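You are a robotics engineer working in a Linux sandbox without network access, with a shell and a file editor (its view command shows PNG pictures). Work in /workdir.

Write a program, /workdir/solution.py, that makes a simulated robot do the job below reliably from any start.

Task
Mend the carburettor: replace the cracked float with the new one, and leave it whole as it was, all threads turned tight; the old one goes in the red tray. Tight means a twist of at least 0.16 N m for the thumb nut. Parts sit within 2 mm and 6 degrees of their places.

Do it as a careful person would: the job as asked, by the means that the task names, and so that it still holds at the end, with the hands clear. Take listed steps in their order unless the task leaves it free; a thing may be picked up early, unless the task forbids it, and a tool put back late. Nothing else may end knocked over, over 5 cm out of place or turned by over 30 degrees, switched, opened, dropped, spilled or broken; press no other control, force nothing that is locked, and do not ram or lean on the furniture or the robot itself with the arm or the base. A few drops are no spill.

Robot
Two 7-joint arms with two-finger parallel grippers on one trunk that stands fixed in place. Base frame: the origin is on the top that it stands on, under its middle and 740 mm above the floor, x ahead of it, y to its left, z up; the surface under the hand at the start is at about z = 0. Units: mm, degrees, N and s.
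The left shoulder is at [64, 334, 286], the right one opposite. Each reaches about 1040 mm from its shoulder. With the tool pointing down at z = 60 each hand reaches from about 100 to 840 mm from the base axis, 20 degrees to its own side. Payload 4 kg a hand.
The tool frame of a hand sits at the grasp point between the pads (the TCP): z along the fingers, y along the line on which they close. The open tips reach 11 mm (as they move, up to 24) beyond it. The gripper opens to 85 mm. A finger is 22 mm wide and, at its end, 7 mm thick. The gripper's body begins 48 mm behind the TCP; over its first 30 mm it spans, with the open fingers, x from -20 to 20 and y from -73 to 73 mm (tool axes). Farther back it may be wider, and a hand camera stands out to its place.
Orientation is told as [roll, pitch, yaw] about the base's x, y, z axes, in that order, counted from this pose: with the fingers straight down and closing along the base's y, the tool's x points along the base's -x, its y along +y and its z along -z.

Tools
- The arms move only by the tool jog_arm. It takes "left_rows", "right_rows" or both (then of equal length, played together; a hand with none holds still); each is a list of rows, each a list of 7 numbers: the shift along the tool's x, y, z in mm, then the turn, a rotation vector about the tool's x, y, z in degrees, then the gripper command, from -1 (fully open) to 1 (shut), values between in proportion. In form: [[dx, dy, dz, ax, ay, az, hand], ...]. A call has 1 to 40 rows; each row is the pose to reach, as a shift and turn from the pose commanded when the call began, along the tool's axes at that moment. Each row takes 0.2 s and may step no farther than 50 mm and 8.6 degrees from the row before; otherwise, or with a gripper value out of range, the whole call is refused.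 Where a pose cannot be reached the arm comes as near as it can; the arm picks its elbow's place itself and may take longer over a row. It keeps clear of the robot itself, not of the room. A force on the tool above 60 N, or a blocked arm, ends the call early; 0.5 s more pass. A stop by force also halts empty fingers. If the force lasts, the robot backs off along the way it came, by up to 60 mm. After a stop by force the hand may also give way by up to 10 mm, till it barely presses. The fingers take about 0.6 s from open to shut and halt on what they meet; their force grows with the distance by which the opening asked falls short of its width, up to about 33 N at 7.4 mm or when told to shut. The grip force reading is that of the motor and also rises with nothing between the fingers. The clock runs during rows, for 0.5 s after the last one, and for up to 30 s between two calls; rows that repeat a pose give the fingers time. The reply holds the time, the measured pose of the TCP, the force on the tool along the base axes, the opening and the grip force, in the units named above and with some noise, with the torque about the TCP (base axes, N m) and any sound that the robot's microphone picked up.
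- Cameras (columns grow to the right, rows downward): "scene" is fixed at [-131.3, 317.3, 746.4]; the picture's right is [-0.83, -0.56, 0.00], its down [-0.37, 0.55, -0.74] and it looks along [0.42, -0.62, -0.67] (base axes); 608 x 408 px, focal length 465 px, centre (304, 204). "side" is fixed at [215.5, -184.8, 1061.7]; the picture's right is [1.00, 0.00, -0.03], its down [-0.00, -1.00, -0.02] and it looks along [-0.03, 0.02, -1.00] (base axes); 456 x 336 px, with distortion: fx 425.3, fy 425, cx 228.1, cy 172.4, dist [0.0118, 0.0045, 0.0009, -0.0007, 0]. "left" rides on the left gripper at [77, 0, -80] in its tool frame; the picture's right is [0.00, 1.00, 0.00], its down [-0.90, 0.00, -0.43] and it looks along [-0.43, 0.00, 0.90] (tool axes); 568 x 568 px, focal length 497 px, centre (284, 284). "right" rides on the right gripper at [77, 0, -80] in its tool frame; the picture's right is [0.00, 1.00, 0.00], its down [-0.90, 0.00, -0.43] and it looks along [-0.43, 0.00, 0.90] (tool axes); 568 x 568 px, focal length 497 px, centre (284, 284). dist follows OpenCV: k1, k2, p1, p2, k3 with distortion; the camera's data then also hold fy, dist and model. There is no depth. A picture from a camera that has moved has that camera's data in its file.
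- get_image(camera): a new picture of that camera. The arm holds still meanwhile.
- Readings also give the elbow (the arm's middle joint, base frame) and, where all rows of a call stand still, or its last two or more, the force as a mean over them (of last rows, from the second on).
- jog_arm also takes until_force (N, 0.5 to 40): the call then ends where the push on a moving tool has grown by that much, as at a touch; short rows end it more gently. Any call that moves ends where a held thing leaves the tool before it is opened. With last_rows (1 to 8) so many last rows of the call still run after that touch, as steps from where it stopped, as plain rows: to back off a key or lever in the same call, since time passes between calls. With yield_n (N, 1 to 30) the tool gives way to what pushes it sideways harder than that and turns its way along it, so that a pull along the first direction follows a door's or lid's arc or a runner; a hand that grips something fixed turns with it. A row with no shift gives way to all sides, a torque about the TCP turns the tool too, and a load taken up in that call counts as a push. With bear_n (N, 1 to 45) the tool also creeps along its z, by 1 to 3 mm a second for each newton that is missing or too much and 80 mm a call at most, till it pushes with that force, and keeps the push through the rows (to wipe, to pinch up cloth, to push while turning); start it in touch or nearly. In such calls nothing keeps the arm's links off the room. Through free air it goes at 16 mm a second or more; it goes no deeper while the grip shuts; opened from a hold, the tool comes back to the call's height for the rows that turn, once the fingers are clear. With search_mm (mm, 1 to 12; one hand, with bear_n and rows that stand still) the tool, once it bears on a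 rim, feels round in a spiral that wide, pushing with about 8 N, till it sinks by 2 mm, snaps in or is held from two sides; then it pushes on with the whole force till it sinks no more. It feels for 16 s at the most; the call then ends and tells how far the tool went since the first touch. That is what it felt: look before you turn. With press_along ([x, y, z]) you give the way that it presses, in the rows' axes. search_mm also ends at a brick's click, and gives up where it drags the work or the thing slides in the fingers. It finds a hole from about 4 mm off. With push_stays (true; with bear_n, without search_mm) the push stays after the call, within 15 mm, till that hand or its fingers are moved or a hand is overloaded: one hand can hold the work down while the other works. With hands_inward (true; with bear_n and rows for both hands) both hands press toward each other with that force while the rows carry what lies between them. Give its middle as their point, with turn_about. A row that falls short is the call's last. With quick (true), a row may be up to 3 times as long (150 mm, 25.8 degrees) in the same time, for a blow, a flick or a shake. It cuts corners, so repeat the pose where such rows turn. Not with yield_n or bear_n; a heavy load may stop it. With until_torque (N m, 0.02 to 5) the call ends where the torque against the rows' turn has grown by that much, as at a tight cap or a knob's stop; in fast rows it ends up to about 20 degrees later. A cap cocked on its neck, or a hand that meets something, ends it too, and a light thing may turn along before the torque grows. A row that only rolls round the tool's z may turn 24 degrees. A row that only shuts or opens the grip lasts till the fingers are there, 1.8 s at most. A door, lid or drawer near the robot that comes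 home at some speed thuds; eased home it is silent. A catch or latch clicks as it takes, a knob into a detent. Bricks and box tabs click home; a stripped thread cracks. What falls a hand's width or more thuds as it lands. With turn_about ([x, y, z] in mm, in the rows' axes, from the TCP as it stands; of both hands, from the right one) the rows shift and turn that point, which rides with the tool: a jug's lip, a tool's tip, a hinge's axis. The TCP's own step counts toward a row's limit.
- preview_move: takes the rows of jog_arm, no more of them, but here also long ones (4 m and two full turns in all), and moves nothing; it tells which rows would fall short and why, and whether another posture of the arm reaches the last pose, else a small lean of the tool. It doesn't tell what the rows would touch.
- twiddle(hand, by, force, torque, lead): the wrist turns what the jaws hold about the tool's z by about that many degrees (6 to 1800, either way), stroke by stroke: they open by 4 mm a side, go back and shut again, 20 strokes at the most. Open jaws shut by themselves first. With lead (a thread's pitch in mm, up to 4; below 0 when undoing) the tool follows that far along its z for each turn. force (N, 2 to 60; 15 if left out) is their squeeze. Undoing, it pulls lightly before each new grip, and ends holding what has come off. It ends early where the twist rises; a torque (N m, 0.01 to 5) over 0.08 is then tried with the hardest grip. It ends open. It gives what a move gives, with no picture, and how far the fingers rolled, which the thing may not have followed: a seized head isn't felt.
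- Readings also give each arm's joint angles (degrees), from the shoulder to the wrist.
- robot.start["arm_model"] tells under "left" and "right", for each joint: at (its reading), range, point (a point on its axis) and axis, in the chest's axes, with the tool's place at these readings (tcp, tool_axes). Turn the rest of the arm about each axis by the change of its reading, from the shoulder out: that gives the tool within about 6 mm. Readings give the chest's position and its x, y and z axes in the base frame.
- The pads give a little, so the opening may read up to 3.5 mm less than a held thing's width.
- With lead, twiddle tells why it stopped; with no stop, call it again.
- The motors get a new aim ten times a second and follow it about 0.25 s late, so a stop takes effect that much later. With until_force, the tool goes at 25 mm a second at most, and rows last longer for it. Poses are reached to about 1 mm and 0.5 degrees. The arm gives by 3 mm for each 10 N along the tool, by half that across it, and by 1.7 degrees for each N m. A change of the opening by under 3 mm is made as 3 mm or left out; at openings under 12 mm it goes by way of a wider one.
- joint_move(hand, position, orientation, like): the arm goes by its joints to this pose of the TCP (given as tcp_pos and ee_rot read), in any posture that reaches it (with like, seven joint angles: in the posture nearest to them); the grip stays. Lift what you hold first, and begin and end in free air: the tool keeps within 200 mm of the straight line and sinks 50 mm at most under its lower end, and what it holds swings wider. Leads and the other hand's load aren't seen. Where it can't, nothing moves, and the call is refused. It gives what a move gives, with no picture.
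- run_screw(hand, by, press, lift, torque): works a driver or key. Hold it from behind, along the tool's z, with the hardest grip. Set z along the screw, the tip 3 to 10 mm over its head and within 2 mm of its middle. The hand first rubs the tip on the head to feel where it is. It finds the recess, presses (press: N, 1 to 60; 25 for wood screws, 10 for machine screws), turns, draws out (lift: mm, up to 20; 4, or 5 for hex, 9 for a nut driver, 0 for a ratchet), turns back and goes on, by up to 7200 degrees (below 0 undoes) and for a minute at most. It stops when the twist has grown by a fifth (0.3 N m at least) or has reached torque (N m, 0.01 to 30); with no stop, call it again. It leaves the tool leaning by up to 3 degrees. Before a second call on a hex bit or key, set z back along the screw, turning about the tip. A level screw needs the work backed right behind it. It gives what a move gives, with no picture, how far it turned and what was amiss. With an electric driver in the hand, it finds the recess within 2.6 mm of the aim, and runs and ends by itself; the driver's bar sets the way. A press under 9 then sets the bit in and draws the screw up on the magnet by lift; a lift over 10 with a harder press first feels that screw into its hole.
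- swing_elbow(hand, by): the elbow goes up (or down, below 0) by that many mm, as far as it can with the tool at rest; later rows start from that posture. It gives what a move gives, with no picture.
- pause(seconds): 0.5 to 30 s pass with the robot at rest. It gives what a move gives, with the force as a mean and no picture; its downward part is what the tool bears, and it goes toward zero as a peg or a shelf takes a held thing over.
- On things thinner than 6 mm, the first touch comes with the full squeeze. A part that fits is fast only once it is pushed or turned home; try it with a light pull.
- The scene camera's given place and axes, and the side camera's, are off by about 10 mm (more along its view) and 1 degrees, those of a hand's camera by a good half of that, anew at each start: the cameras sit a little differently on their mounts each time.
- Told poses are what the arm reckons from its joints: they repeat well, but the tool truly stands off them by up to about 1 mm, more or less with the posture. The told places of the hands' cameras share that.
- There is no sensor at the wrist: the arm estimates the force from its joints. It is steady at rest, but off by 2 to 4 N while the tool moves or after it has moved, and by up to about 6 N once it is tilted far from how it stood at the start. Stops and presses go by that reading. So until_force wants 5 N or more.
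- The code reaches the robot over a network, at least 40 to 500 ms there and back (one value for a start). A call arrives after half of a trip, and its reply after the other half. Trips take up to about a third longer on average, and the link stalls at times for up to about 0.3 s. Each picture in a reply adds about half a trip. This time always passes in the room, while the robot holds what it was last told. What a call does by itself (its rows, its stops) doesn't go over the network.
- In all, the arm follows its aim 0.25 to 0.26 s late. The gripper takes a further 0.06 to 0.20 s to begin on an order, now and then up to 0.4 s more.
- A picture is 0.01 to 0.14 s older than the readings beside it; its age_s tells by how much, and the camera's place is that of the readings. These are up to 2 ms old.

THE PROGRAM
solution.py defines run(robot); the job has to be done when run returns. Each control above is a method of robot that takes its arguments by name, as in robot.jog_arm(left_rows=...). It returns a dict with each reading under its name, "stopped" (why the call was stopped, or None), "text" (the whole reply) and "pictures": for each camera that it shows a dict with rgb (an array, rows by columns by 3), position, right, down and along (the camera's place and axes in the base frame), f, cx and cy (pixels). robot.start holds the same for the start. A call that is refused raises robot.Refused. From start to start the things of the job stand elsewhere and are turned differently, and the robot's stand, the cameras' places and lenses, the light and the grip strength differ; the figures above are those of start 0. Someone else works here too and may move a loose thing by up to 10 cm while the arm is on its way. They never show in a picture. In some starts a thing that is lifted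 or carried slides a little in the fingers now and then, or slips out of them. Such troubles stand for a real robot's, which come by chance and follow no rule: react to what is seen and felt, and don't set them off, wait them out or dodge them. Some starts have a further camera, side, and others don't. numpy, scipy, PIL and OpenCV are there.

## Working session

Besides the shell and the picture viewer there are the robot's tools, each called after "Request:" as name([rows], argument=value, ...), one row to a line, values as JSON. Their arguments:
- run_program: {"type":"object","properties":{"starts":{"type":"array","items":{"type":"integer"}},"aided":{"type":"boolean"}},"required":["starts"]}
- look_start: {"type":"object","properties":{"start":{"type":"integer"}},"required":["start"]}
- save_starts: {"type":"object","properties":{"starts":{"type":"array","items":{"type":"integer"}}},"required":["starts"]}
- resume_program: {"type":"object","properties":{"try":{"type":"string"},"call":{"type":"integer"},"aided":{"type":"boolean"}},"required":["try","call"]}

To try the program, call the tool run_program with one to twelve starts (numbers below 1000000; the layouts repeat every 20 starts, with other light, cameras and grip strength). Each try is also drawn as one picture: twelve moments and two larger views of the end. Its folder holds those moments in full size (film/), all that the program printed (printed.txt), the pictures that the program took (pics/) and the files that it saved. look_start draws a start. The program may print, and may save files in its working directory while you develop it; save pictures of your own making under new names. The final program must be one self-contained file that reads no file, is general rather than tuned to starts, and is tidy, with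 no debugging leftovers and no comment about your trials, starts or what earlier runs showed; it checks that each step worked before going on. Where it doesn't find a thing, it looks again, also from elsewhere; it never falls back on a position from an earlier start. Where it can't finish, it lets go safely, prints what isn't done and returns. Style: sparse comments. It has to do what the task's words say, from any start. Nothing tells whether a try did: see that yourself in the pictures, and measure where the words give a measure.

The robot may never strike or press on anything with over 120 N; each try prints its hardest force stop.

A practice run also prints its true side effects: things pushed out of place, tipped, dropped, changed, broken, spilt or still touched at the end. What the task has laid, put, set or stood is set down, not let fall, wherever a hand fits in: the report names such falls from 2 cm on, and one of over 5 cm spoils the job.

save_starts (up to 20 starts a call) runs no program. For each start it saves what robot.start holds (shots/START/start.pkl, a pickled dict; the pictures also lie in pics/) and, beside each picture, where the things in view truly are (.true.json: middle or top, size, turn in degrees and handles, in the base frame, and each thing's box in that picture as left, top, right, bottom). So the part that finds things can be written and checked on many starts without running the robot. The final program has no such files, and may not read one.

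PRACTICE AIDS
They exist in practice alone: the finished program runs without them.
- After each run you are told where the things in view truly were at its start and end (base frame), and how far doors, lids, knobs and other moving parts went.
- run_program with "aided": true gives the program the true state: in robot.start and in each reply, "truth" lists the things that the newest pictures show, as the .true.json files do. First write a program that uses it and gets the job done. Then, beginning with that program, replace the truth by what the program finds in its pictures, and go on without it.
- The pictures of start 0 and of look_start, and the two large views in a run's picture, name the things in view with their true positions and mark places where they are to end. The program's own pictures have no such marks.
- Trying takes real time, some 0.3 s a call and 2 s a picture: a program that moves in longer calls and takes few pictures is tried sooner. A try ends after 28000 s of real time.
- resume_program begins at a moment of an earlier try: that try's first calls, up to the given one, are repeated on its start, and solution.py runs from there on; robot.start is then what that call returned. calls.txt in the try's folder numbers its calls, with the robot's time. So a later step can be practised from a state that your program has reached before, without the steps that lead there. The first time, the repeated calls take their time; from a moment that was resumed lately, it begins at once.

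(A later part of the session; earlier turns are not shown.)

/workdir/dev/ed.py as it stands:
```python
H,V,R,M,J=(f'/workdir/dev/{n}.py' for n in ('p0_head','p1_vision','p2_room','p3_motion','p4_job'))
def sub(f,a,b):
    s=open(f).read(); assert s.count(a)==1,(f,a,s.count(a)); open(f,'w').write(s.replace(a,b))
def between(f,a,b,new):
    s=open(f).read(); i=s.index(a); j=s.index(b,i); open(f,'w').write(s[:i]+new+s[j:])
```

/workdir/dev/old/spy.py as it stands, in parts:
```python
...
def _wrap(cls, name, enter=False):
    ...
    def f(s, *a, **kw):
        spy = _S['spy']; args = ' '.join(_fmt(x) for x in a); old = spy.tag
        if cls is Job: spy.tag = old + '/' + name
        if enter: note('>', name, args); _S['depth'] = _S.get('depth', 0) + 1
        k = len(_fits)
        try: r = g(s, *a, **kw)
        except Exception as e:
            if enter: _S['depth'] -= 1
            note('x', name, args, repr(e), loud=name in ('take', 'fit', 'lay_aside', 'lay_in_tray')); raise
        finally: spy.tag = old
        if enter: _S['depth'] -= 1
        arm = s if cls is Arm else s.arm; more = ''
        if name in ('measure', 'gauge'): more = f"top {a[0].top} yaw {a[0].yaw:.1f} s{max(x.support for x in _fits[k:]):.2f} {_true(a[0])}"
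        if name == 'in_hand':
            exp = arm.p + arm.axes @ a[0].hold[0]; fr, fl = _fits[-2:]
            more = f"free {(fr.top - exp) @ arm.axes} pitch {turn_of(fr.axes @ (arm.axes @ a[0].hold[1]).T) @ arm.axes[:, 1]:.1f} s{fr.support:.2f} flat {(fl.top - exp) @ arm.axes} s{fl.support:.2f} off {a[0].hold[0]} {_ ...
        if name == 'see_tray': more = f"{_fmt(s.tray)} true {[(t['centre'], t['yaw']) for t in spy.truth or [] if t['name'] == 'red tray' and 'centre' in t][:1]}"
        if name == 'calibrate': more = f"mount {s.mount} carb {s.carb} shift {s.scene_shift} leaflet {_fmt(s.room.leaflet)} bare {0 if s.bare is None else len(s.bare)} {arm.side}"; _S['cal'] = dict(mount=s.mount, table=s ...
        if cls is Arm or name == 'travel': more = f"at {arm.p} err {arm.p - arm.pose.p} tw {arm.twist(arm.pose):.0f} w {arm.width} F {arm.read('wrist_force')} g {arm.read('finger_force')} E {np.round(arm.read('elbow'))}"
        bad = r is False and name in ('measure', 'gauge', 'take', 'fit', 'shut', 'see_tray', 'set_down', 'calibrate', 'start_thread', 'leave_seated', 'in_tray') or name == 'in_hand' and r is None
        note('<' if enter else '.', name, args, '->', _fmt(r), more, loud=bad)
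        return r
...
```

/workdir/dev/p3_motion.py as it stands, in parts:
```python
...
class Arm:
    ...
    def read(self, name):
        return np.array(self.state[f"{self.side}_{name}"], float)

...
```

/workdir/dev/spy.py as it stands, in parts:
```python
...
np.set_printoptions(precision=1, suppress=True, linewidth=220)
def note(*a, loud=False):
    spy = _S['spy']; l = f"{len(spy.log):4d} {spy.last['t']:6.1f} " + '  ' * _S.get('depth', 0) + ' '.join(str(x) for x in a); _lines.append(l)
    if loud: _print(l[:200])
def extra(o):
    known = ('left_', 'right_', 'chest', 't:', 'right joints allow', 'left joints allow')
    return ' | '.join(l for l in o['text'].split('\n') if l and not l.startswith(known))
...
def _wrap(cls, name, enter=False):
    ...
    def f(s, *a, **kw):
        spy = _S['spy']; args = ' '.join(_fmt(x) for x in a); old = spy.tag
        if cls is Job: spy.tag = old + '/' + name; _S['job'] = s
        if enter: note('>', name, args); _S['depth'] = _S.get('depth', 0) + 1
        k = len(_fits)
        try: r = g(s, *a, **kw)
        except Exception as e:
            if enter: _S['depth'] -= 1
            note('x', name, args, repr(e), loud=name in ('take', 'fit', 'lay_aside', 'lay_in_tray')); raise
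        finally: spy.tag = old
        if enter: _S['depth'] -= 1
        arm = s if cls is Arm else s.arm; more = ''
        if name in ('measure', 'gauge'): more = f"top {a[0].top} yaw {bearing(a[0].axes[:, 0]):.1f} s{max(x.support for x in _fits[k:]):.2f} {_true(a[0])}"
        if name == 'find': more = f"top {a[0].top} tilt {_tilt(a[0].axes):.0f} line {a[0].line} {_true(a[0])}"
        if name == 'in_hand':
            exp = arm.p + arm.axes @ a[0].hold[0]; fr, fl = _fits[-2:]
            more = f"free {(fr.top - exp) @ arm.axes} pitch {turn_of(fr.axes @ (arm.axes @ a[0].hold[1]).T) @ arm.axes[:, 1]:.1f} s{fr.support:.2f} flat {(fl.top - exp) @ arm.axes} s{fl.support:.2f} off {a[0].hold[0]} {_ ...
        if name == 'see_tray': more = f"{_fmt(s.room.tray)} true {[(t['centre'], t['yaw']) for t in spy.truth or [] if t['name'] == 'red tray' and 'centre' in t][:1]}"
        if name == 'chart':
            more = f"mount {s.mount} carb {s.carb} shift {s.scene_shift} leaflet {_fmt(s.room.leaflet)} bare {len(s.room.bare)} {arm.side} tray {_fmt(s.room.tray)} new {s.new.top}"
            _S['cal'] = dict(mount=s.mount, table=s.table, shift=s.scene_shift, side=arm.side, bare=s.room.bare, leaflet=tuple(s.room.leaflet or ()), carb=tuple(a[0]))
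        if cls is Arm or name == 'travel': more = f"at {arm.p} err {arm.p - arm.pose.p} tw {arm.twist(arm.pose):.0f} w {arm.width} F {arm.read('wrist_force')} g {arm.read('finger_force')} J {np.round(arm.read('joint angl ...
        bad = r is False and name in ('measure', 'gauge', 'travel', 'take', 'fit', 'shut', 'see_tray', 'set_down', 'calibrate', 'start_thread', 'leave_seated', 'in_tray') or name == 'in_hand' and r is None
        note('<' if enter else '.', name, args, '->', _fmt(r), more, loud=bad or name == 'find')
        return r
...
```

Request:
run_program(starts=[6,40,41,43,44,49,51,57], aided=true)

```text
start 6: the program ran to its end; ended at 1259 s after 647 calls; force stops 0; side effects: none; picture: runs/022_start6/film.png
truly, at the start (base frame, mm): new float middle [172.0, 201.0, 9.0], turned 154.0 degrees; float chamber cover middle [262.0, -21.0, 104.0], turned -45.0 degrees; thumb nut middle [235.0, 6.0, 127.0], turned -45.0 degrees; thumb nut middle [288.0, -48.0, 127.0], turned -45.0 degrees; red tray top [311.0, -193.0, 4.0], turned -72.0 degrees; leaflet middle [505.0, 194.0, 133.0], turned -26.0 degrees; red tray middle [311.0, -193.0, 14.0], turned -72.0 degrees
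truly, at the end (base frame, mm): new float middle [262.0, -21.0, 93.0], turned -52.0 degrees; baffle ring middle [262.0, -21.0, 110.0], turned -44.0 degrees; float chamber cover middle [154.0, 91.0, 20.0], turned -102.0 degrees; thumb nut middle [380.0, -15.0, 7.0], turned -15.0 degrees; thumb nut middle [349.0, 60.0, 7.0], turned 4.0 degrees; cracked float middle [299.0, -198.0, 13.0], turned -138.0 degrees; red tray top [297.0, -195.0, 4.0], turned -72.0 degrees; leaflet middle [505.0, 194.0, 133.0], turned -26.0 degrees; red tray middle [297.0, -195.0, 14.0], turned -72.0 degrees
  4.1] -> None top [154.   89.9   4.2] tilt 180 line -103.12848135715822 true [154.0, 91.0, 20.0] yaw -102.0 tilt 180
 493  990.4   < fit cover -> False 
 499  999.6     < find cover [154.8  90.2   3.9] -> None top [154.5  90.6   4.4] tilt 180 line -102.51916573090033 true [154.0, 91.0, 20.0] yaw -102.0 tilt 180
 503 1009.7       INJECT drop cover [155.5, 90.1, 83.2]
 504 1013.5     x lay_aside cover Slipped()
 504 1013.5   x fit cover Slipped()
 511 1024.0   < find cover [155.5  90.1  83.1] -> None top [153.7  90.5   4.2] tilt 180 line -102.26367075875235 true [153.0, 91.0, 20.0] yaw -102.0 tilt 180
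 517 1034.5     < find cover [153.7  90.5   4.2] -> None top [153.5  90.7   4.4] tilt 180 line -102.19678106953077 true [153.0, 91.0, 20.0] yaw -102.0 tilt 180
 529 1057.5   < fit cover -> False 
 535 1066.6     < find cover [154.4  89.3   4.4] -> None top [153.6  86.8  36. ] tilt 0 line 77.09563450190052 true [154.0, 90.0, 20.0] yaw -102.0 tilt 180
 559 1103.4     . in_hand cover -> None free [ 1.3 -0.4  0.3] pitch -2.2 s0.58 flat [-0.3  1.3  0. ] s0.41 off [ 0.  -0.   1.5] true [261.0, -20.0, 150.0] yaw -43.0 tilt 178
 567 1119.3   < fit cover -> False 
 589 1151.5     . in_hand cover -> None free [ 1.  -0.5 -1.9] pitch -2.9 s0.57 flat [ 2.6 -0.9 -1.9] s0.36 off [0.1 0.  2.1] true [261.0, -20.0, 150.0] yaw -44.0 tilt 178
 591 1158.6       ! jog_arm heard: thud | stopped in row 20 (right hand): the held thing left the tool; the commanded pose is now the measured one
 591 1158.6     x lay_aside cover Slipped()
 591 1158.6   x fit cover Slipped()
 598 1168.8   < find cover [154.9  89.8 118.1] -> None top [155.2  94.    4.3] tilt 180 line -96.38343102064509 true [155.0, 95.0, 20.0] yaw -96.0 tilt 180
 604 1179.5     < find cover [155.2  94.    4.3] -> None top [155.4  93.7   4.3] tilt 180 line -96.54712638827766 true [155.0, 95.0, 20.0] yaw -96.0 tilt 180
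 613 1198.9   < fit cover -> False 
 619 1207.9     < find cover [154.8  89.7   4.5] -> None top [154.5  90.1   4.4] tilt 180 line -102.32565807937563 true [154.0, 91.0, 20.0] yaw -102.0 tilt 180
 628 1227.7   < fit cover -> False 
 634 1236.6     < find cover [155.2  89.8   4.5] -> None top [155.4  89.9   4.2] tilt 180 line -102.77600655198914 true [155.0, 91.0, 20.0] yaw -102.0 tilt 180
 643 1256.2   < fit cover -> False 
Stopped: the cover could not be brought to its place. Not done: fit the cover; fit the first nut; fit the second nut; tighten the first nut; tighten the second nut
calls 644 t 1258.6 cpu 55

start 40: the program ran to its end; ended at 916 s after 479 calls; force stops 0; side effects: ca baffle on the floor; picture: runs/022_start40/film.png
truly, at the start (base frame, mm): new float middle [249.0, 70.0, 9.0], turned 170.0 degrees; float chamber cover middle [320.0, -150.0, 104.0], turned -90.0 degrees; thumb nut middle [320.0, -112.0, 127.0], turned -90.0 degrees; thumb nut middle [320.0, -188.0, 127.0], turned -90.0 degrees; red tray top [216.0, -403.0, 4.0], turned -123.0 degrees; leaflet middle [526.0, -123.0, 133.0], turned -92.0 degrees; red tray middle [216.0, -403.0, 14.0], turned -123.0 degrees
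truly, at the end (base frame, mm): new float middle [319.0, -150.0, 93.0], turned -164.0 degrees; float chamber cover middle [186.0, -75.0, 20.0], turned -117.0 degrees; thumb nut middle [320.0, -31.0, 7.0], turned -30.0 degrees; thumb nut middle [379.0, -32.0, 7.0], turned -26.0 degrees; cracked float middle [221.0, -403.0, 13.0], turned 155.0 degrees; red tray top [216.0, -403.0, 4.0], turned -123.0 degrees; leaflet middle [529.0, -125.0, 133.0], turned -92.0 degrees; red tray middle [216.0, -403.0, 14.0], turned -123.0 degrees
 291  572.2     INJECT drop baffle ring [335.7, -185.9, 178.1]
 292  578.7     ! jog_arm heard: thud, thud
 292  578.7   x fit baffle ring Slipped()
 330  634.2   < find baffle ring [ 335.6 -186.   178. ] -> None top [ 356.3 -100.7    9. ] tilt 0 line None 
 341  651.7     . shut kind -> False at [367.7 -86.   35.2] err [4.9 5.2 8.1] tw 14 w 40.0 F [-3.6 -0.6  0.1] g 0.0 J [ 33  62 -19  75  20  86  -5]
 341  651.7   < take baffle ring -> False 
 359  687.5     < find baffle ring [ 355.8 -100.4    9. ] -> None top [161.4 -62.5  13.5] tilt 90 line 158.63136672525812 
 373  715.7     < find baffle ring [161.4 -62.5  13.5] -> None top [173.2 -60.3  13.5] tilt 90 line -27.152563303773444 
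 390  749.6     < find baffle ring [173.2 -60.3  13.5] -> None top [172.7 -61.3  13.5] tilt 90 line -27.23950779412549 
 404  776.9       . travel P[ 61.8 -83.2  99.6] h167 l52 p52 -> False at [ 105.  -100.3  123.3] err [-0.7 -1.2  0.1] tw -54 w 40.0 F [-1.5 -1.8 -0.5] g 0.1 J [ 63  12 -12 136  -3  35 -48]
 410  792.9     < find baffle ring [172.7 -61.3  13.5] -> None top [200.2 -49.3  16.8] tilt 0 line None 
 477  913.7     < find baffle ring [200.2 -49.3  16.8] -> None top [ 285.8 -199.7    9. ] tilt 0 line None 
 477  913.7   x take baffle ring Trouble('there is no room to grip the baffle ring')
Stopped: there is no room to grip the baffle ring. Not done: fit the baffle ring; fit the cover; fit the first nut; fit the second nut; tighten the first nut; tighten the second nut
calls 478 t 916.3 cpu 20

start 41: the program ran to its end; ended at 687 s after 307 calls; force stops 0; side effects: ca old was dropped, not set down; picture: runs/022_start41/film.png
truly, at the start (base frame, mm): new float middle [221.0, 7.0, 9.0], turned -51.0 degrees; float chamber cover middle [320.0, -150.0, 104.0], turned -90.0 degrees; thumb nut middle [320.0, -112.0, 127.0], turned -90.0 degrees; thumb nut middle [320.0, -188.0, 127.0], turned -90.0 degrees; red tray top [402.0, -443.0, 4.0], turned -82.0 degrees; leaflet middle [650.0, -196.0, 133.0], turned -74.0 degrees; red tray middle [402.0, -443.0, 14.0], turned -82.0 degrees
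truly, at the end (base frame, mm): new float middle [426.0, -224.0, 9.0], turned -23.0 degrees; baffle ring middle [410.0, -60.0, 5.0], turned -142.0 degrees; float chamber cover middle [351.0, -300.0, 20.0], turned -174.0 degrees; thumb nut middle [321.0, -29.0, 7.0], turned -34.0 degrees; thumb nut middle [441.0, -149.0, 7.0], turned -48.0 degrees; cracked float middle [396.0, -464.0, 13.0], turned 173.0 degrees; red tray top [402.0, -443.0, 4.0], turned -82.0 degrees; leaflet middle [650.0, -196.0, 133.0], turned -74.0 degrees; red tray middle [402.0, -443.0, 14.0], turned -82.0 degrees
 242  561.3     INJECT drop cracked float [394.7, -461.7, 177.4]
 243  570.1   x lay_in_tray cracked float Slipped()
 263  604.5   < find cracked float [ 394.7 -461.8  177.4] -> None top [220.9   6.5  18. ] tilt 0 line None true [396.0, -464.0, 13.0] yaw 173.0 tilt 0
 277  631.6     ! jog_arm stops so far: 1 | stopped in row 15 (right hand): the arm was blocked (hand on something outside); the commanded pose is now the measured one
 277  631.6     . travel P[ 394. -462.   85.] h-7 l0 p0 -> False at [328.7 -89.9 137.4] err [0. 0. 0.] tw -94 w 43.7 F [-3.  -0.7  0.7] g 43.3 J [ 41  21   9 117 -18  44 -72]
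 278  637.2     ! jog_arm stops so far: 1
 279  638.5     ! jog_arm stops so far: 1
 281  641.2     ! jog_arm stops so far: 1
 282  642.4     ! jog_arm stops so far: 1
 286  649.4     ! jog_arm stops so far: 1
 287  651.4     ! jog_arm stops so far: 1
 288  652.6     ! jog_arm stops so far: 1
 292  659.7     ! jog_arm stops so far: 1
 293  661.7     ! jog_arm stops so far: 1
 294  662.9     ! jog_arm stops so far: 1
 298  669.8     ! jog_arm stops so far: 1
 298  669.8   x lay_in_tray cracked float Trouble('the float could not be lowered into the tray')
Stopped: the float could not be lowered into the tray. Not done: put the cracked float in the tray; fit the new float; fit the baffle ring; fit the cover; fit the first nut; fit the second nut; tighten the first nut; tighten the second nut
 299  673.6     ! jog_arm stops so far: 1
 301  678.6     ! jog_arm stops so far: 1
 302  680.6     ! jog_arm stops so far: 1
 303  682.0     ! jog_arm stops so far: 1
 304  683.2     ! jog_arm stops so far: 1
 306  686.7   ! jog_arm stops so far: 1
calls 306 t 686.7 cpu 10

start 43: the program ran to its end; ended at 1126 s after 595 calls; force stops 0; side effects: none; picture: runs/022_start43/film.png
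truly, at the start (base frame, mm): new float middle [126.0, 51.0, 9.0], turned 130.0 degrees; float chamber cover middle [270.0, -100.0, 104.0], turned -90.0 degrees; thumb nut middle [270.0, -62.0, 127.0], turned -90.0 degrees; thumb nut middle [270.0, -138.0, 127.0], turned -90.0 degrees; red tray top [214.0, -349.0, 4.0], turned -113.0 degrees; leaflet middle [511.0, -204.0, 133.0], turned -90.0 degrees; red tray middle [214.0, -349.0, 14.0], turned -113.0 degrees
truly, at the end (base frame, mm): new float middle [270.0, -100.0, 93.0], turned -116.0 degrees; float chamber cover middle [270.0, -101.0, 104.0], turned -90.0 degrees; thumb nut middle [270.0, -62.0, 127.0], turned 154.0 degrees; thumb nut middle [270.0, -138.0, 127.0], turned 40.0 degrees; cracked float middle [212.0, -350.0, 13.0], turned 2.0 degrees; red tray top [214.0, -349.0, 4.0], turned -114.0 degrees; leaflet middle [511.0, -204.0, 133.0], turned -90.0 degrees; red tray middle [214.0, -349.0, 14.0], turned -114.0 degrees
 103  223.5     ! jog_arm heard: thud | stopped in row 5 (right hand): the held thing left the tool; the commanded pose is now the measured one
 103  223.5   x lay_aside first nut Slipped()
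 110  235.7   < find first nut [269.3 -55.9 182.4] -> None top [384.3 -37.4  14. ] tilt 0 line None true [384.0, -37.0, 7.0] yaw 167.0 tilt 0
 247  501.6     INJECT drop cracked float [289.8, -203.1, 175.9]
 248  505.8   x lay_in_tray cracked float Slipped()
 255  517.4   < find cracked float [ 289.8 -202.9  175.8] -> None top [ 386.4 -212.6   18. ] tilt 0 line None true [386.0, -212.0, 9.0] yaw 29.0 tilt 0
The float is replaced and both nuts are tight.
calls 594 t 1126.0 cpu 13

start 44: the program ran to its end; ended at 1318 s after 706 calls; force stops 0; side effects: none; picture: runs/022_start44/film.png
truly, at the start (base frame, mm): new float middle [469.0, -89.0, 9.0], turned 24.0 degrees; float chamber cover middle [550.0, 20.0, 104.0], turned 0.0 degrees; thumb nut middle [512.0, 20.0, 127.0], turned 0.0 degrees; thumb nut middle [588.0, 20.0, 127.0], turned 0.0 degrees; red tray top [725.0, -98.0, 4.0], turned 6.0 degrees; leaflet middle [494.0, 300.0, 133.0], turned -9.0 degrees
truly, at the end (base frame, mm): new float middle [550.0, 20.0, 93.0], turned 21.0 degrees; float chamber cover middle [550.0, 20.0, 104.0], turned 0.0 degrees; thumb nut middle [512.0, 20.0, 127.0], turned -20.0 degrees; thumb nut middle [588.0, 20.0, 127.0], turned 152.0 degrees; cracked float middle [722.0, -102.0, 13.0], turned -52.0 degrees; red tray top [725.0, -98.0, 4.0], turned 6.0 degrees; leaflet middle [494.0, 300.0, 133.0], turned -9.0 degrees; red tray middle [725.0, -98.0, 14.0], turned 6.0 degrees
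     ! jog_arm stops so far: 1
 632 1179.3     ! jog_arm stops so far: 1
 633 1180.2     ! jog_arm stops so far: 1
 635 1181.4     ! jog_arm stops so far: 1
 636 1182.7     ! jog_arm stops so far: 1
 637 1187.4     ! jog_arm stops so far: 1
 638 1188.7     ! jog_arm stops so far: 1
 639 1193.5     ! jog_arm stops so far: 1
 640 1194.4     ! jog_arm stops so far: 1
 642 1195.6     ! jog_arm stops so far: 1
 643 1196.9     ! jog_arm stops so far: 1
 644 1201.8     ! jog_arm stops so far: 1
 645 1202.9     ! jog_arm stops so far: 1
 646 1207.6     ! jog_arm stops so far: 1
 647 1208.5     ! jog_arm stops so far: 1
 649 1209.7     ! jog_arm stops so far: 1
 650 1211.0     ! jog_arm stops so far: 1
 651 1215.7     ! jog_arm stops so far: 1
 652 1216.8     ! jog_arm stops so far: 1
 653 1221.5     ! jog_arm stops so far: 1
 654 1222.4     ! jog_arm stops so far: 1
 656 1223.7     ! jog_arm stops so far: 1
 657 1224.8     ! jog_arm stops so far: 1
 658 1229.5     ! jog_arm stops so far: 1
 659 1230.6     ! jog_arm stops so far: 1
 660 1235.5     ! jog_arm stops so far: 1
 661 1236.4     ! jog_arm stops so far: 1
 663 1237.6     ! jog_arm stops so far: 1
 664 1238.9     ! jog_arm stops so far: 1
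 665 1243.7     ! jog_arm stops so far: 1
 666 1245.0     ! jog_arm stops so far: 1
 667 1249.7     ! jog_arm stops so far: 1
 668 1250.6     ! jog_arm stops so far: 1
 670 1251.8     ! jog_arm stops so far: 1
 671 1253.2     ! jog_arm stops so far: 1
 672 1257.9     ! jog_arm stops so far: 1
 673 1259.0     ! jog_arm stops so far: 1
 674 1263.7     ! jog_arm stops so far: 1
 675 1264.6     ! jog_arm stops so far: 1
 677 1267.6   ! jog_arm stops so far: 1
 678 1268.5   ! jog_arm stops so far: 1
 680 1269.8   ! jog_arm stops so far: 1
 681 1272.9   ! jog_arm stops so far: 1
 682 1273.8   ! jog_arm stops so far: 1
 684 1275.0   ! jog_arm stops so far: 1
 686 1287.6   ! jog_arm stops so far: 1
 687 1288.5   ! jog_arm stops so far: 1
 689 1291.6   ! jog_arm stops so far: 1
 690 1292.5   ! jog_arm stops so far: 1
 692 1293.8   ! jog_arm stops so far: 1
 693 1296.9   ! jog_arm stops so far: 1
 694 1297.8   ! jog_arm stops so far: 1
 696 1299.0   ! jog_arm stops so far: 1
 697 1300.1   ! jog_arm stops so far: 1
 698 1301.2   ! jog_arm stops so far: 1
 699 1302.3   ! jog_arm stops so far: 1
 701 1314.9   ! jog_arm stops so far: 1
 702 1315.8   ! jog_arm stops so far: 1
The float is replaced and both nuts are tight.
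 704 1318.1   ! jog_arm stops so far: 1
calls 704 t 1318.1 cpu 17

start 49: the program ran to its end; ended at 634 s after 361 calls; force stops 0; side effects: none; picture: runs/022_start49/film.png
truly, at the start (base frame, mm): new float middle [466.0, -89.0, 9.0], turned 101.0 degrees; float chamber cover middle [450.0, 20.0, 104.0], turned 0.0 degrees; thumb nut middle [412.0, 20.0, 127.0], turned 0.0 degrees; thumb nut middle [488.0, 20.0, 127.0], turned 0.0 degrees; red tray top [753.0, 56.0, 4.0], turned -37.0 degrees; leaflet middle [386.0, 252.0, 133.0], turned 15.0 degrees; red tray middle [753.0, 56.0, 14.0], turned -37.0 degrees
truly, at the end (base frame, mm): 
 202  381.4     INJECT drop cover [353.7, 23.5, 193.4]
 203  385.9   x lay_aside cover Slipped()
 229  433.3   < find cover [353.7  23.5 193.2] -> None top [ 61.  -66.5  36. ] tilt 0 line 101.8922102415764 true [65.0, -65.0, 20.0] yaw 103.0 tilt 180
 263  482.2     INJECT drop cracked float [650.7, 56.9, 175.6]
 264  486.8   x lay_in_tray cracked float Slipped()
 271  503.9   < find cracked float [650.7  56.9 175.7] -> None top [641.6  96.5  18. ] tilt 0 line None true [642.0, 97.0, 9.0] yaw -102.0 tilt 180
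 358  632.5   x take cover Trouble('there is no room to grip the cover')
Stopped: there is no room to grip the cover. Not done: fit the cover; fit the first nut; fit the second nut; tighten the first nut; tighten the second nut
calls 359 t 634.3 cpu 21

start 51: the program ran to its end; ended at 1745 s after 930 calls; force stops 0; side effects: none; picture: runs/022_start51/film.png
truly, at the start (base frame, mm): new float middle [715.0, 145.0, 9.0], turned 83.0 degrees; float chamber cover middle [550.0, -20.0, 104.0], turned 180.0 degrees; thumb nut middle [588.0, -20.0, 127.0], turned 180.0 degrees; thumb nut middle [512.0, -20.0, 127.0], turned 180.0 degrees; red tray top [300.0, -113.0, 4.0], turned 161.0 degrees; leaflet middle [647.0, -285.0, 133.0], turned -175.0 degrees; red tray middle [300.0, -113.0, 14.0], turned 161.0 degrees
truly, at the end (base frame, mm): new float middle [551.0, -20.0, 93.0], turned 105.0 degrees; float chamber cover middle [550.0, -21.0, 104.0], turned 0.0 degrees; thumb nut middle [588.0, -20.0, 127.0], turned -14.0 degrees; thumb nut middle [512.0, -20.0, 127.0], turned -139.0 degrees; cracked float middle [301.0, -107.0, 13.0], turned 89.0 degrees; red tray top [300.0, -113.0, 4.0], turned 161.0 degrees; leaflet middle [647.0, -285.0, 133.0], turned -175.0 degrees; red tray middle [300.0, -113.0, 14.0], turned 161.0 degrees
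[114.3  42.4 122.3] h-152 l45 p45 -> False at [120.1  34.4 218.7] err [-0.1  1.   0. ] tw 77 w 85.1 F [0.1 1.4 0.7] g 0.1 J [ 77   6  -2 118   1  56 -78]
 481  877.6       . travel P[123.1   6.4 122.3] h-182 l45 p45 -> False at [120.1  34.4 218.7] err [-0.1  1.   0. ] tw 77 w 85.1 F [0.1 1.4 0.7] g 0.1 J [ 77   6  -2 118   1  56 -78]
 484  883.0       . travel P[ 12.6 179.5 128. ] h-205 l40 p40 -> False at [113.7 -29.3 182.7] err [-0.3  1.4 -0.3] tw 50 w 85.1 F [-1.3  0.1  1.4] g 0.0 J [ 72  21  -4 106  -7  60 -41]
 484  883.0       . travel P[ 30.9 170.3 111.4] h-25 l35 p-35 -> False at [113.7 -29.3 182.7] err [-0.3  1.4 -0.3] tw 50 w 85.1 F [-1.3  0.1  1.4] g 0.0 J [ 72  21  -4 106  -7  60 -41]
 494  917.1       . travel P[  21.6 -150.4  128. ] h-192 l40 p40 -> False at [ 50.1 179.4 115.2] err [-0.3  1.1 -0.5] tw -87 w 85.1 F [0.4 2.9 1.9] g 0.0 J [ 32  36  -2 139 -30  54 175]
 494  917.1       . travel P[  16.6 -149.9  127.5] h-12 l20 p-20 -> False at [ 50.1 179.4 115.2] err [-0.3  1.1 -0.5] tw -87 w 85.1 F [0.4 2.9 1.9] g 0.0 J [ 32  36  -2 139 -30  54 175]
 494  917.1       . travel P[  82.1 -164.   151.4] h-12 l30 p-30 -> False at [ 50.1 179.4 115.2] err [-0.3  1.1 -0.5] tw -87 w 85.1 F [0.4 2.9 1.9] g 0.0 J [ 32  36  -2 139 -30  54 175]
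 494  917.1       . travel P[  66.  -160.6  231.8] h-12 l10 p-10 -> False at [ 50.1 179.4 115.2] err [-0.3  1.1 -0.5] tw -87 w 85.1 F [0.4 2.9 1.9] g 0.0 J [ 32  36  -2 139 -30  54 175]
 571 1116.4     < find cover [402.3  46.4  36. ] -> None top [ 698.8 -152.7   28.2] tilt 90 line 95.24931005438843 true [403.0, 46.0, 20.0] yaw 38.0 tilt 180
 579 1132.0     . shut kind -> False at [ 700.  -159.8   40.8] err [0.5 0.5 0.1] tw -47 w 84.7 F [-1.2  0.4 -0.8] g 0.2 J [ 22  75 -18  37 -16  52  69]
 579 1132.0   < take cover -> False 
 604 1174.6     < find cover [ 698.8 -152.7   28.2] -> None top [404.2  45.1   3.8] tilt 180 line -141.8900987088018 true [403.0, 46.0, 20.0] yaw 38.0 tilt 180
 617 1210.5   < fit cover -> False 
 623 1221.3     < find cover [418.3 155.9  56.2] -> None top [505.7 171.5  36. ] tilt 0 line 18.72586338040306 true [505.0, 172.0, 20.0] yaw 18.0 tilt 0
 661 1269.9     INJECT drop first nut [626.6, -4.0, 175.9]
 662 1274.9   x fit first nut Slipped()
 670 1292.4   < find first nut [626.6  -4.  175.9] -> None top [632.    0.2  14. ] tilt 0 line None true [631.0, 1.0, 7.0] yaw -113.0 tilt 0
 684 1316.2   < fit first nut -> False 
The float is replaced and both nuts are tight.
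calls 926 t 1745.0 cpu 112

start 57: the program ran to its end; ended at 2176 s after 1675 calls; force stops 1, the hardest at 60 N; side effects: none; picture: runs/022_start57/film.png
truly, at the start (base frame, mm): new float middle [253.0, 32.0, 9.0], turned -66.0 degrees; float chamber cover middle [270.0, -100.0, 104.0], turned -90.0 degrees; thumb nut middle [270.0, -62.0, 127.0], turned -90.0 degrees; thumb nut middle [270.0, -138.0, 127.0], turned -90.0 degrees; red tray top [246.0, -250.0, 4.0], turned -99.0 degrees; leaflet middle [582.0, -55.0, 133.0], turned -87.0 degrees; red tray middle [246.0, -250.0, 14.0], turned -99.0 degrees
truly, at the end (base frame, mm): new float middle [271.0, -62.0, 100.0], turned 56.0 degrees; baffle ring middle [184.0, 0.0, 5.0], turned -110.0 degrees; float chamber cover middle [364.0, 45.0, 20.0], turned -128.0 degrees; thumb nut middle [337.0, -49.0, 7.0], turned -11.0 degrees; thumb nut middle [396.0, -104.0, 7.0], turned -53.0 degrees; cracked float middle [270.0, -101.0, 93.0], turned -81.0 degrees; red tray top [246.0, -250.0, 4.0], turned -99.0 degrees; leaflet middle [623.0, -15.0, 133.0], turned -82.0 degrees
1 126.1] h85 l30 p30 -> False at [334.3 264.  223.3] err [0. 0. 0.] tw -140 w 58.9 F [-0.6 -0.7 -0.7] g 0.1 J [  50   67  -80   36   69  103 -161]
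1629 2067.2     ! jog_arm right hand out of reach, approached as far as the arm can: row 4 (row 4: the arm would meet the other arm; short by 8.0 mm and 6.0 degrees) | stops so far: 1
1629 2067.2     . travel P[493.9 294.  169.1] h55 l45 p45 -> False at [334.3 263.9 223.2] err [0. 0. 0.] tw -140 w 58.9 F [-0.4 -0.9 -0.7] g 0.0 J [  50   67  -80   36   69  103 -161]
1630 2068.0     ! jog_arm right hand out of reach, approached as far as the arm can: row 1 (row 1: the arm would meet the other arm; short by 21.0 mm and 0.0 degrees) | stops so far: 1
1630 2068.0     . travel P[515.6 325.3 245.8] h55 l30 p30 -> False at [333.8 264.1 224.2] err [0. 0. 0.] tw -140 w 58.9 F [-0.6 -1.1 -0.7] g 0.1 J [  50   67  -80   35   69  103 -161]
1631 2077.5     ! jog_arm stops so far: 1
1632 2079.1     ! jog_arm stops so far: 1
1633 2079.8     ! jog_arm stops so far: 1
1635 2084.1     ! jog_arm stops so far: 1
1636 2084.9     ! jog_arm stops so far: 1
1638 2093.8     ! jog_arm stops so far: 1
1639 2099.0     ! jog_arm stops so far: 1
1640 2099.8     ! jog_arm stops so far: 1
1642 2103.2     ! jog_arm stops so far: 1
1643 2104.0     ! jog_arm stops so far: 1
1645 2112.9     ! jog_arm stops so far: 1
1646 2113.7     ! jog_arm stops so far: 1
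1648 2117.7     ! jog_arm stops so far: 1
1649 2118.5     ! jog_arm stops so far: 1
1651 2123.8     ! jog_arm stops so far: 1
1652 2124.6     ! jog_arm stops so far: 1
1654 2129.4     ! jog_arm stops so far: 1
1655 2130.2     ! jog_arm stops so far: 1
1657 2136.4     ! jog_arm stops so far: 1
1658 2137.1     ! jog_arm stops so far: 1
1660 2146.9     ! jog_arm stops so far: 1
1661 2154.2     ! jog_arm stops so far: 1
1662 2155.0     ! jog_arm stops so far: 1
1664 2162.0     ! jog_arm stops so far: 1
1665 2162.8     ! jog_arm stops so far: 1
1667 2167.4     ! jog_arm stops so far: 1
1668 2168.2     ! jog_arm stops so far: 1
1670 2175.2     ! jog_arm stops so far: 2, the hardest at 60 N | stopped in row 30 (right hand): the force on the tool passed its limit at 60 N (the readings are from after the stop); the commanded po
Stopped: the arm met something on its way. Not done: fit the new float; fit the baffle ring; fit the cover; fit the first nut; fit the second nut; tighten the first nut; tighten the second nut
1671 2176.4   ! jog_arm stops so far: 2, the hardest at 60 N
calls 1671 t 2176.4 cpu 39
```

```bash
cd /workdir && python - <<'EOF'
exec(open('/workdir/dev/ed.py').read())
S='/workdir/dev/spy.py'
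sub(S,"    if loud: _print(l[:200])","    if loud:\n        _S['loud'] = _S.get('loud', 0) + 1\n        if _S['loud'] <= 9: _print(' '.join(l.split())[:150])")
sub(S,"'left joints allow')","'left joints allow', 'stops so far')")
sub(S,"loud=name in ('take', 'fit', 'lay_aside', 'lay_in_tray'))","loud=False)")
sub(S,"('measure', 'gauge', 'travel', 'take', 'fit',","('measure', 'gauge', 'take',")
EOF
f(){ grep -v "stops so far: [0-9]*$" $1 | sed 's/  */ /g' | cut -c1-200; }; f runs/022_start41/notes.txt | sed -n '/INJECT/,/was blocked/p' | tail -22; echo; f runs/022_start44/notes.txt | grep -B9 -A6 "was blocked\|passed its" | head -30
```

```text
 243 570.1 x lay_in_tray cracked float Slipped()
 244 571.9 > find cracked float [ 394.7 -461.8 177.4]
 245 574.9 . travel P[ 455.5 -484.9 218.4] h-22 l0 p0 -> True at [ 454.9 -484.8 218.4] err [-0.6 0.1 -0. ] tw -0 w 57.7 F [-2.1 -0.4 2. ] g 0.1 J [-15 21 9 98 -4 61 4]
 248 579.5 . travel P[ 465.2 -494.8 128.2] h-22 l0 p0 -> True at [ 465. -495.1 127.8] err [-0.2 -0.3 -0.4] tw -0 w 57.7 F [-2.3 -1.5 1.1] g 0.1 J [-16 30 8 104 -6 47 6]
 250 580.6 . recognise [ 448.7 -488.8 0. ] F[ 440.2 -507. 21.8] t90 s0.41
 252 584.8 . travel P[ 453.4 -509.3 218.4] h-25 l0 p0 -> True at [ 453.2 -509.3 218.5] err [-0.2 0. 0.1] tw -0 w 57.7 F [-1.8 -2.1 2.2] g 0.1 J [-17 22 10 97 -4 62 4]
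 255 589.2 . travel P[ 464.5 -498.1 128.2] h-23 l0 p0 -> True at [ 464.4 -498. 128.1] err [-0.1 0.1 -0.1] tw -0 w 57.7 F [-1.7 -1.2 2.4] g 0.1 J [-17 30 8 104 -6 47 6]
 257 590.4 . recognise [ 448. -492. 0.] F[ 443.2 -508.5 24.4] t90 s0.43
 258 598.3 . travel P[238.4 59.4 218.4] h65 l0 p0 -> True at [237.6 59.1 216.6] err [-0.8 -0.3 -1.8] tw -0 w 57.7 F [-1.5 -0.4 1. ] g 0.0 J [ 48 23 -24 97 11 62 -10]
 261 603.3 . travel P[232. 29.1 128.2] h64 l0 p0 -> True at [231.4 28.7 126.1] err [-0.6 -0.4 -2.1] tw -0 w 57.7 F [-2. -1.9 1.2] g 0.1 J [ 49 28 -22 110 14 45 -14]
 263 604.5 . recognise [225. 13. 0.] F[220.9 6.5 18. ] t0 s0.98
 263 604.5 < find cracked float [ 394.7 -461.8 177.4] -> None top [220.9 6.5 18. ] tilt 0 line None true [396.0, -464.0, 13.0] yaw 173.0 tilt 0
 263 604.5 > take cracked float
 264 610.3 . travel P[220.9 6.5 71. ] h-11 l0 p0 -> True at [220.2 6.3 69.6] err [-0.7 -0.2 -1.4] tw -75 w 57.7 F [-2.9 -0.3 1.6] g 0.0 J [ 63 30 -1 119 1 31 -76]
 266 611.5 . measure cracked float 14 -> True top [220.7 6.5 18. ] yaw 0.0 s0.99 true [396.0, -464.0, 13.0] yaw 173.0 tilt 0
 268 616.9 . feel 26.0 10 -> True at [219.7 6.1 24.3] err [-1. -0.4 -1.7] tw -75 w 57.7 F [-1.6 -0.3 2.2] g 0.0 J [ 64 37 -1 121 1 23 -76]
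 270 618.1 . measure cracked float 4 -> True top [220.8 6.7 18. ] yaw 0.0 s0.99 true [396.0, -464.0, 13.0] yaw 173.0 tilt 0
 275 625.6 . settle -> None at [220.8 7. 25.9] err [-0. 0.3 -0.1] tw -75 w 57.7 F [-1.8 -0.9 1.2] g 0.1 J [ 64 36 -1 120 1 23 -76]
 276 627.6 . shut kind -> True at [221.1 6.9 25.9] err [ 0.3 0.2 -0.1] tw -75 w 43.7 F [-1.6 -0.7 2. ] g 44.4 J [ 64 36 -1 120 1 23 -76]
 276 627.6 < take cracked float -> True 
 276 627.6 > lay_in_tray cracked float
 277 631.6 ! jog_arm stops so far: 1 | stopped in row 15 (right hand): the arm was blocked (hand on something outside); the commanded pose is now the measured one

 408 742.0 . in_hand first nut -> F[586.8 20.4 140.5] t0 s0.98 free [ 1.9 -0.4 -0.3] pitch -0.2 s0.97 flat [ 1.6 -0.4 0. ] s0.98 off [-0.4 0. 12.5] true [588.0, 20.0, 133.0] yaw 159.0 tilt 0
 410 744.2 . feel 159.0 8 -> True at [588.1 19.8 153. ] err [ 0. 0.5 -6. ] tw 105 w 22.8 F [ -2.8 1.4 -14. ] g 40.1 J [ 23 55 -27 53 22 77 93]
 414 748.6 . settle -> None at [588.3 19.8 153.3] err [ 0.2 0.5 -5.7] tw 105 w 22.8 F [ 9.2 11.8 -21.1] g 39.7 J [ 23 55 -27 51 22 78 94]
 415 750.1 . feel 144.5 10 -> True at [588.1 19.8 153.4] err [0. 0.5 8.9] tw 105 w 22.8 F [ 3.2 8.3 -19. ] g 39.7 J [ 23 55 -27 53 22 77 94]
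 418 756.8 . feel 149.2 7 -> True at [586.9 21.5 153.8] err [-1.2 2.2 4.6] tw -105 w 22.8 F [ 5.3 8.8 -19.4] g 40.2 J [ 40 52 17 53 -14 76 -97]
 418 756.8 . start_thread -> False 
 419 758.1 . feel 159.0 18 -> True at [587. 21.6 154. ] err [-1.1 2.3 -5. ] tw -105 w 22.8 F [ 9.2 11.3 -21.1] g 40.1 J [ 40 53 17 52 -14 78 -98]
 423 766.4 . in_hand first nut -> F[586.5 20.4 140.6] t1 s0.97 free [ 3.2 -0.6 5.9] pitch -0.6 s0.95 flat [ 3.2 -0.6 5.9] s0.97 off [-0.4 0. 12.5] true [588.0, 20.0, 133.0] yaw 152.0 tilt 0
 425 768.6 . feel 164.9 8 -> True at [589.5 18.9 159.1] err [-1.1 0.5 -5.8] tw 105 w 22.8 F [ 7.1 9.2 -20. ] g 40.0 J [ 24 55 -26 50 21 80 95]
 426 770.2 ! jog_arm stops so far: 1 | stopped in row 2 (right hand): the arm was blocked; the commanded pose is now the measured one
 426 770.2 . settle -> None at [589.7 19. 159.2] err [0. 0. 0.] tw 105 w 22.8 F [-4. -0.3 -4.6] g 39.3 J [ 24 56 -26 49 21 80 95]
 427 771.9 . feel 150.4 10 -> False at [589.7 19. 159.2] err [0. 0. 0.] tw 105 w 22.8 F [-3.5 -0.6 -1.6] g 40.1 J [ 24 56 -26 49 21 80 95]
 430 778.9 . feel 163.9 7 -> False at [586.6 22.6 158.2] err [-3.1 3.6 0. ] tw -105 w 22.8 F [-1.2 0.1 -0.1] g 40.2 J [ 40 52 17 52 -14 77 -98]
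 430 778.9 . start_thread -> True 
 434 785.6 . gauge first nut -> True top [586.9 19.9 139.5] yaw 0.0 s0.73 true [588.0, 20.0, 132.0] yaw -57.0 tilt 0
 436 788.1 . shut kind -> True at [583.6 23.5 152.1] err [-3.3 3.6 0.1] tw 105 w 22.8 F [-0.6 -0.2 0.1] g 39.6 J [ 23 54 -27 55 22 75 93]
```

```bash
cd /workdir && f(){ grep -v "stops so far: [0-9]*$" $1 | sed 's/  */ /g' | cut -c1-180; }; f runs/022_start57/notes.txt | grep "INJECT\|< find\|blocked\|passed its\|left the tool\|in_tray\|< bring" | head -30;  echo; f runs/022_start6/notes.txt | grep "INJECT\|< find\|blocked\|passed its\|left the tool\|see_tray\|< bring\|set_down cov" | head -36
```

```text
 104 205.8 INJECT drop first nut [341.3, -47.3, 182.4]
 112 219.9 < find first nut [341.4 -47.5 182.1] -> None top [335.7 -49.6 14. ] tilt 0 line None true [337.0, -49.0, 7.0] yaw -11.0 tilt 0
 112 219.9 < bring first nut f -> None 
 195 387.2 < bring second nut f -> None 
 217 419.3 < bring cover f -> None 
 239 448.7 < bring baffle ring f -> None 
 251 464.6 > lay_in_tray cracked float
 251 464.6 INJECT drop cracked float [270.3, -112.1, 176.4]
 252 467.9 x lay_in_tray cracked float Slipped()
 259 477.8 < find cracked float [ 270.3 -112. 176.3] -> None top [252.7 31.1 18. ] tilt 0 line None 
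 272 493.1 > lay_in_tray cracked float
 286 514.4 . in_tray cracked float -> True 
 286 514.4 < lay_in_tray cracked float -> True 
 286 514.4 < bring cracked float f -> None 
 311 553.4 < find new float [253.3 34.1 18. ] -> None top [ 245. -249.3 22.8] tilt 0 line None true [246.0, -249.0, 13.0] yaw 31.0 tilt 0
 342 605.0 INJECT drop new float [277.1, -42.1, 179.4]
 350 618.6 < find new float [277.1 -42.1 179.3] -> None top [274.5 78.2 18. ] tilt 0 line None true [275.0, 79.0, 9.0] yaw -61.0 tilt 0
1493 1814.2 INJECT drop new float [270.3, -86.9, 179.9]
1542 1893.1 ! jog_arm stops so far: 1 | stopped in row 9 (right hand): the arm was blocked (hand on something outside); the commanded pose is now the measured one
1670 2175.2 ! jog_arm stops so far: 2, the hardest at 60 N | stopped in row 30 (right hand): the force on the tool passed its limit at 60 N (the readings are from after the stop); 

 111 233.2 < bring first nut f -> None 
 194 417.1 < bring second nut f -> None 
 214 454.9 . set_down cover P[155. 90. 37.6] h77 l0 p0 0.0 -> True 
 216 455.9 < bring cover f -> None 
 235 488.6 < bring baffle ring f -> None 
 249 515.0 . see_tray view [ 313.7 -196.4 0. ] -> True M[ 310.8 -198. 0. ] y111 s1.30 true [([311.0, -193.0, 14.0], -72.0)]
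 256 526.2 . see_tray view [ 310.8 -198. 0. ] -> True M[ 309.8 -195.7 0. ] y109 s1.58 true [([311.0, -193.0, 14.0], -72.0)]
 258 527.8 < bring cracked float f -> None 
 268 545.5 INJECT drop new float [254.1, 19.6, 180.7]
 276 563.9 < find new float [254.2 19.6 180.4] -> None top [282.5 167.8 18. ] tilt 0 line None true [282.0, 169.0, 9.0] yaw -99.0 tilt 0
 313 623.3 < bring new float f -> None 
 340 663.2 < bring baffle ring f -> None 
 353 683.3 INJECT drop cover [254.2, -11.0, 188.2]
 370 726.9 < find cover [254.2 -10.9 188. ] -> None top [257.8 10.5 28.2] tilt 90 line -46.7717307849695 true [203.0, 283.0, 20.0] yaw -132.0 tilt 180
 382 757.9 < find cover [257.8 10.5 28.2] -> None top [ 337.6 -149.4 28.2] tilt 90 line -71.5814414813576 true [203.0, 283.0, 20.0] yaw -132.0 tilt 180
 410 826.1 < find cover [ 337.6 -149.4 28.2] -> None top [203. 281.9 3.8] tilt 180 line -132.4456135167621 true [203.0, 283.0, 20.0] yaw -132.0 tilt 180
 420 849.9 . set_down cover P[155. 90. 37.9] h77 l0 p0 0.0 -> True 
 426 858.9 < find cover [154.4 89.9 3.8] -> None top [154. 90.8 4.1] tilt 180 line -103.02156139119862 true [154.0, 91.0, 20.0] yaw -102.0 tilt 180
 441 895.8 . set_down cover P[155. 90. 38.6] h77 l0 p0 0.0 -> True 
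 447 904.7 < find cover [155.2 89.4 4. ] -> None top [154.9 89.8 4.4] tilt 180 line -102.4583309702946 true [155.0, 90.0, 20.0] yaw -102.0 tilt 180
 459 928.2 . set_down cover P[155. 90. 37.6] h77 l0 p0 0.0 -> True 
 465 937.5 < find cover [154.4 90.1 4.7] -> None top [154. 90.1 4.2] tilt 180 line -102.95374890356462 true [154.0, 91.0, 20.0] yaw -102.0 tilt 180
 478 961.7 . set_down cover P[155. 90. 37.9] h77 l0 p0 0.0 -> True 
 484 970.7 < find cover [154.4 90.5 4.1] -> None top [154. 89.9 4.2] tilt 180 line -103.12848135715822 true [154.0, 91.0, 20.0] yaw -102.0 tilt 180
 493 990.4 . set_down cover P[155. 90. 38.4] h77 l0 p0 0.0 -> True 
 499 999.6 < find cover [154.8 90.2 3.9] -> None top [154.5 90.6 4.4] tilt 180 line -102.51916573090033 true [154.0, 91.0, 20.0] yaw -102.0 tilt 180
 503 1009.7 INJECT drop cover [155.5, 90.1, 83.2]
 511 1024.0 < find cover [155.5 90.1 83.1] -> None top [153.7 90.5 4.2] tilt 180 line -102.26367075875235 true [153.0, 91.0, 20.0] yaw -102.0 tilt 180
 517 1034.5 < find cover [153.7 90.5 4.2] -> None top [153.5 90.7 4.4] tilt 180 line -102.19678106953077 true [153.0, 91.0, 20.0] yaw -102.0 tilt 180
 529 1057.5 . set_down cover P[155. 90. 38.2] h77 l0 p0 0.0 -> True 
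 535 1066.6 < find cover [154.4 89.3 4.4] -> None top [153.6 86.8 36. ] tilt 0 line 77.09563450190052 true [154.0, 90.0, 20.0] yaw -102.0 tilt 180
 565 1118.4 . set_down cover P[155. 90. 37.5] h77 l0 p0 0.0 -> True 
 591 1158.6 ! jog_arm heard: thud | stopped in row 20 (right hand): the held thing left the tool; the commanded pose is now the measured one
 598 1168.8 < find cover [154.9 89.8 118.1] -> None top [155.2 94. 4.3] tilt 180 line -96.38343102064509 true [155.0, 95.0, 20.0] yaw -96.0 tilt 180
 604 1179.5 < find cover [155.2 94. 4.3] -> None top [155.4 93.7 4.3] tilt 180 line -96.54712638827766 true [155.0, 95.0, 20.0] yaw -96.0 tilt 180
 613 1198.9 . set_down cover P[155. 90. 37.6] h77 l0 p0 0.0 -> True 
```

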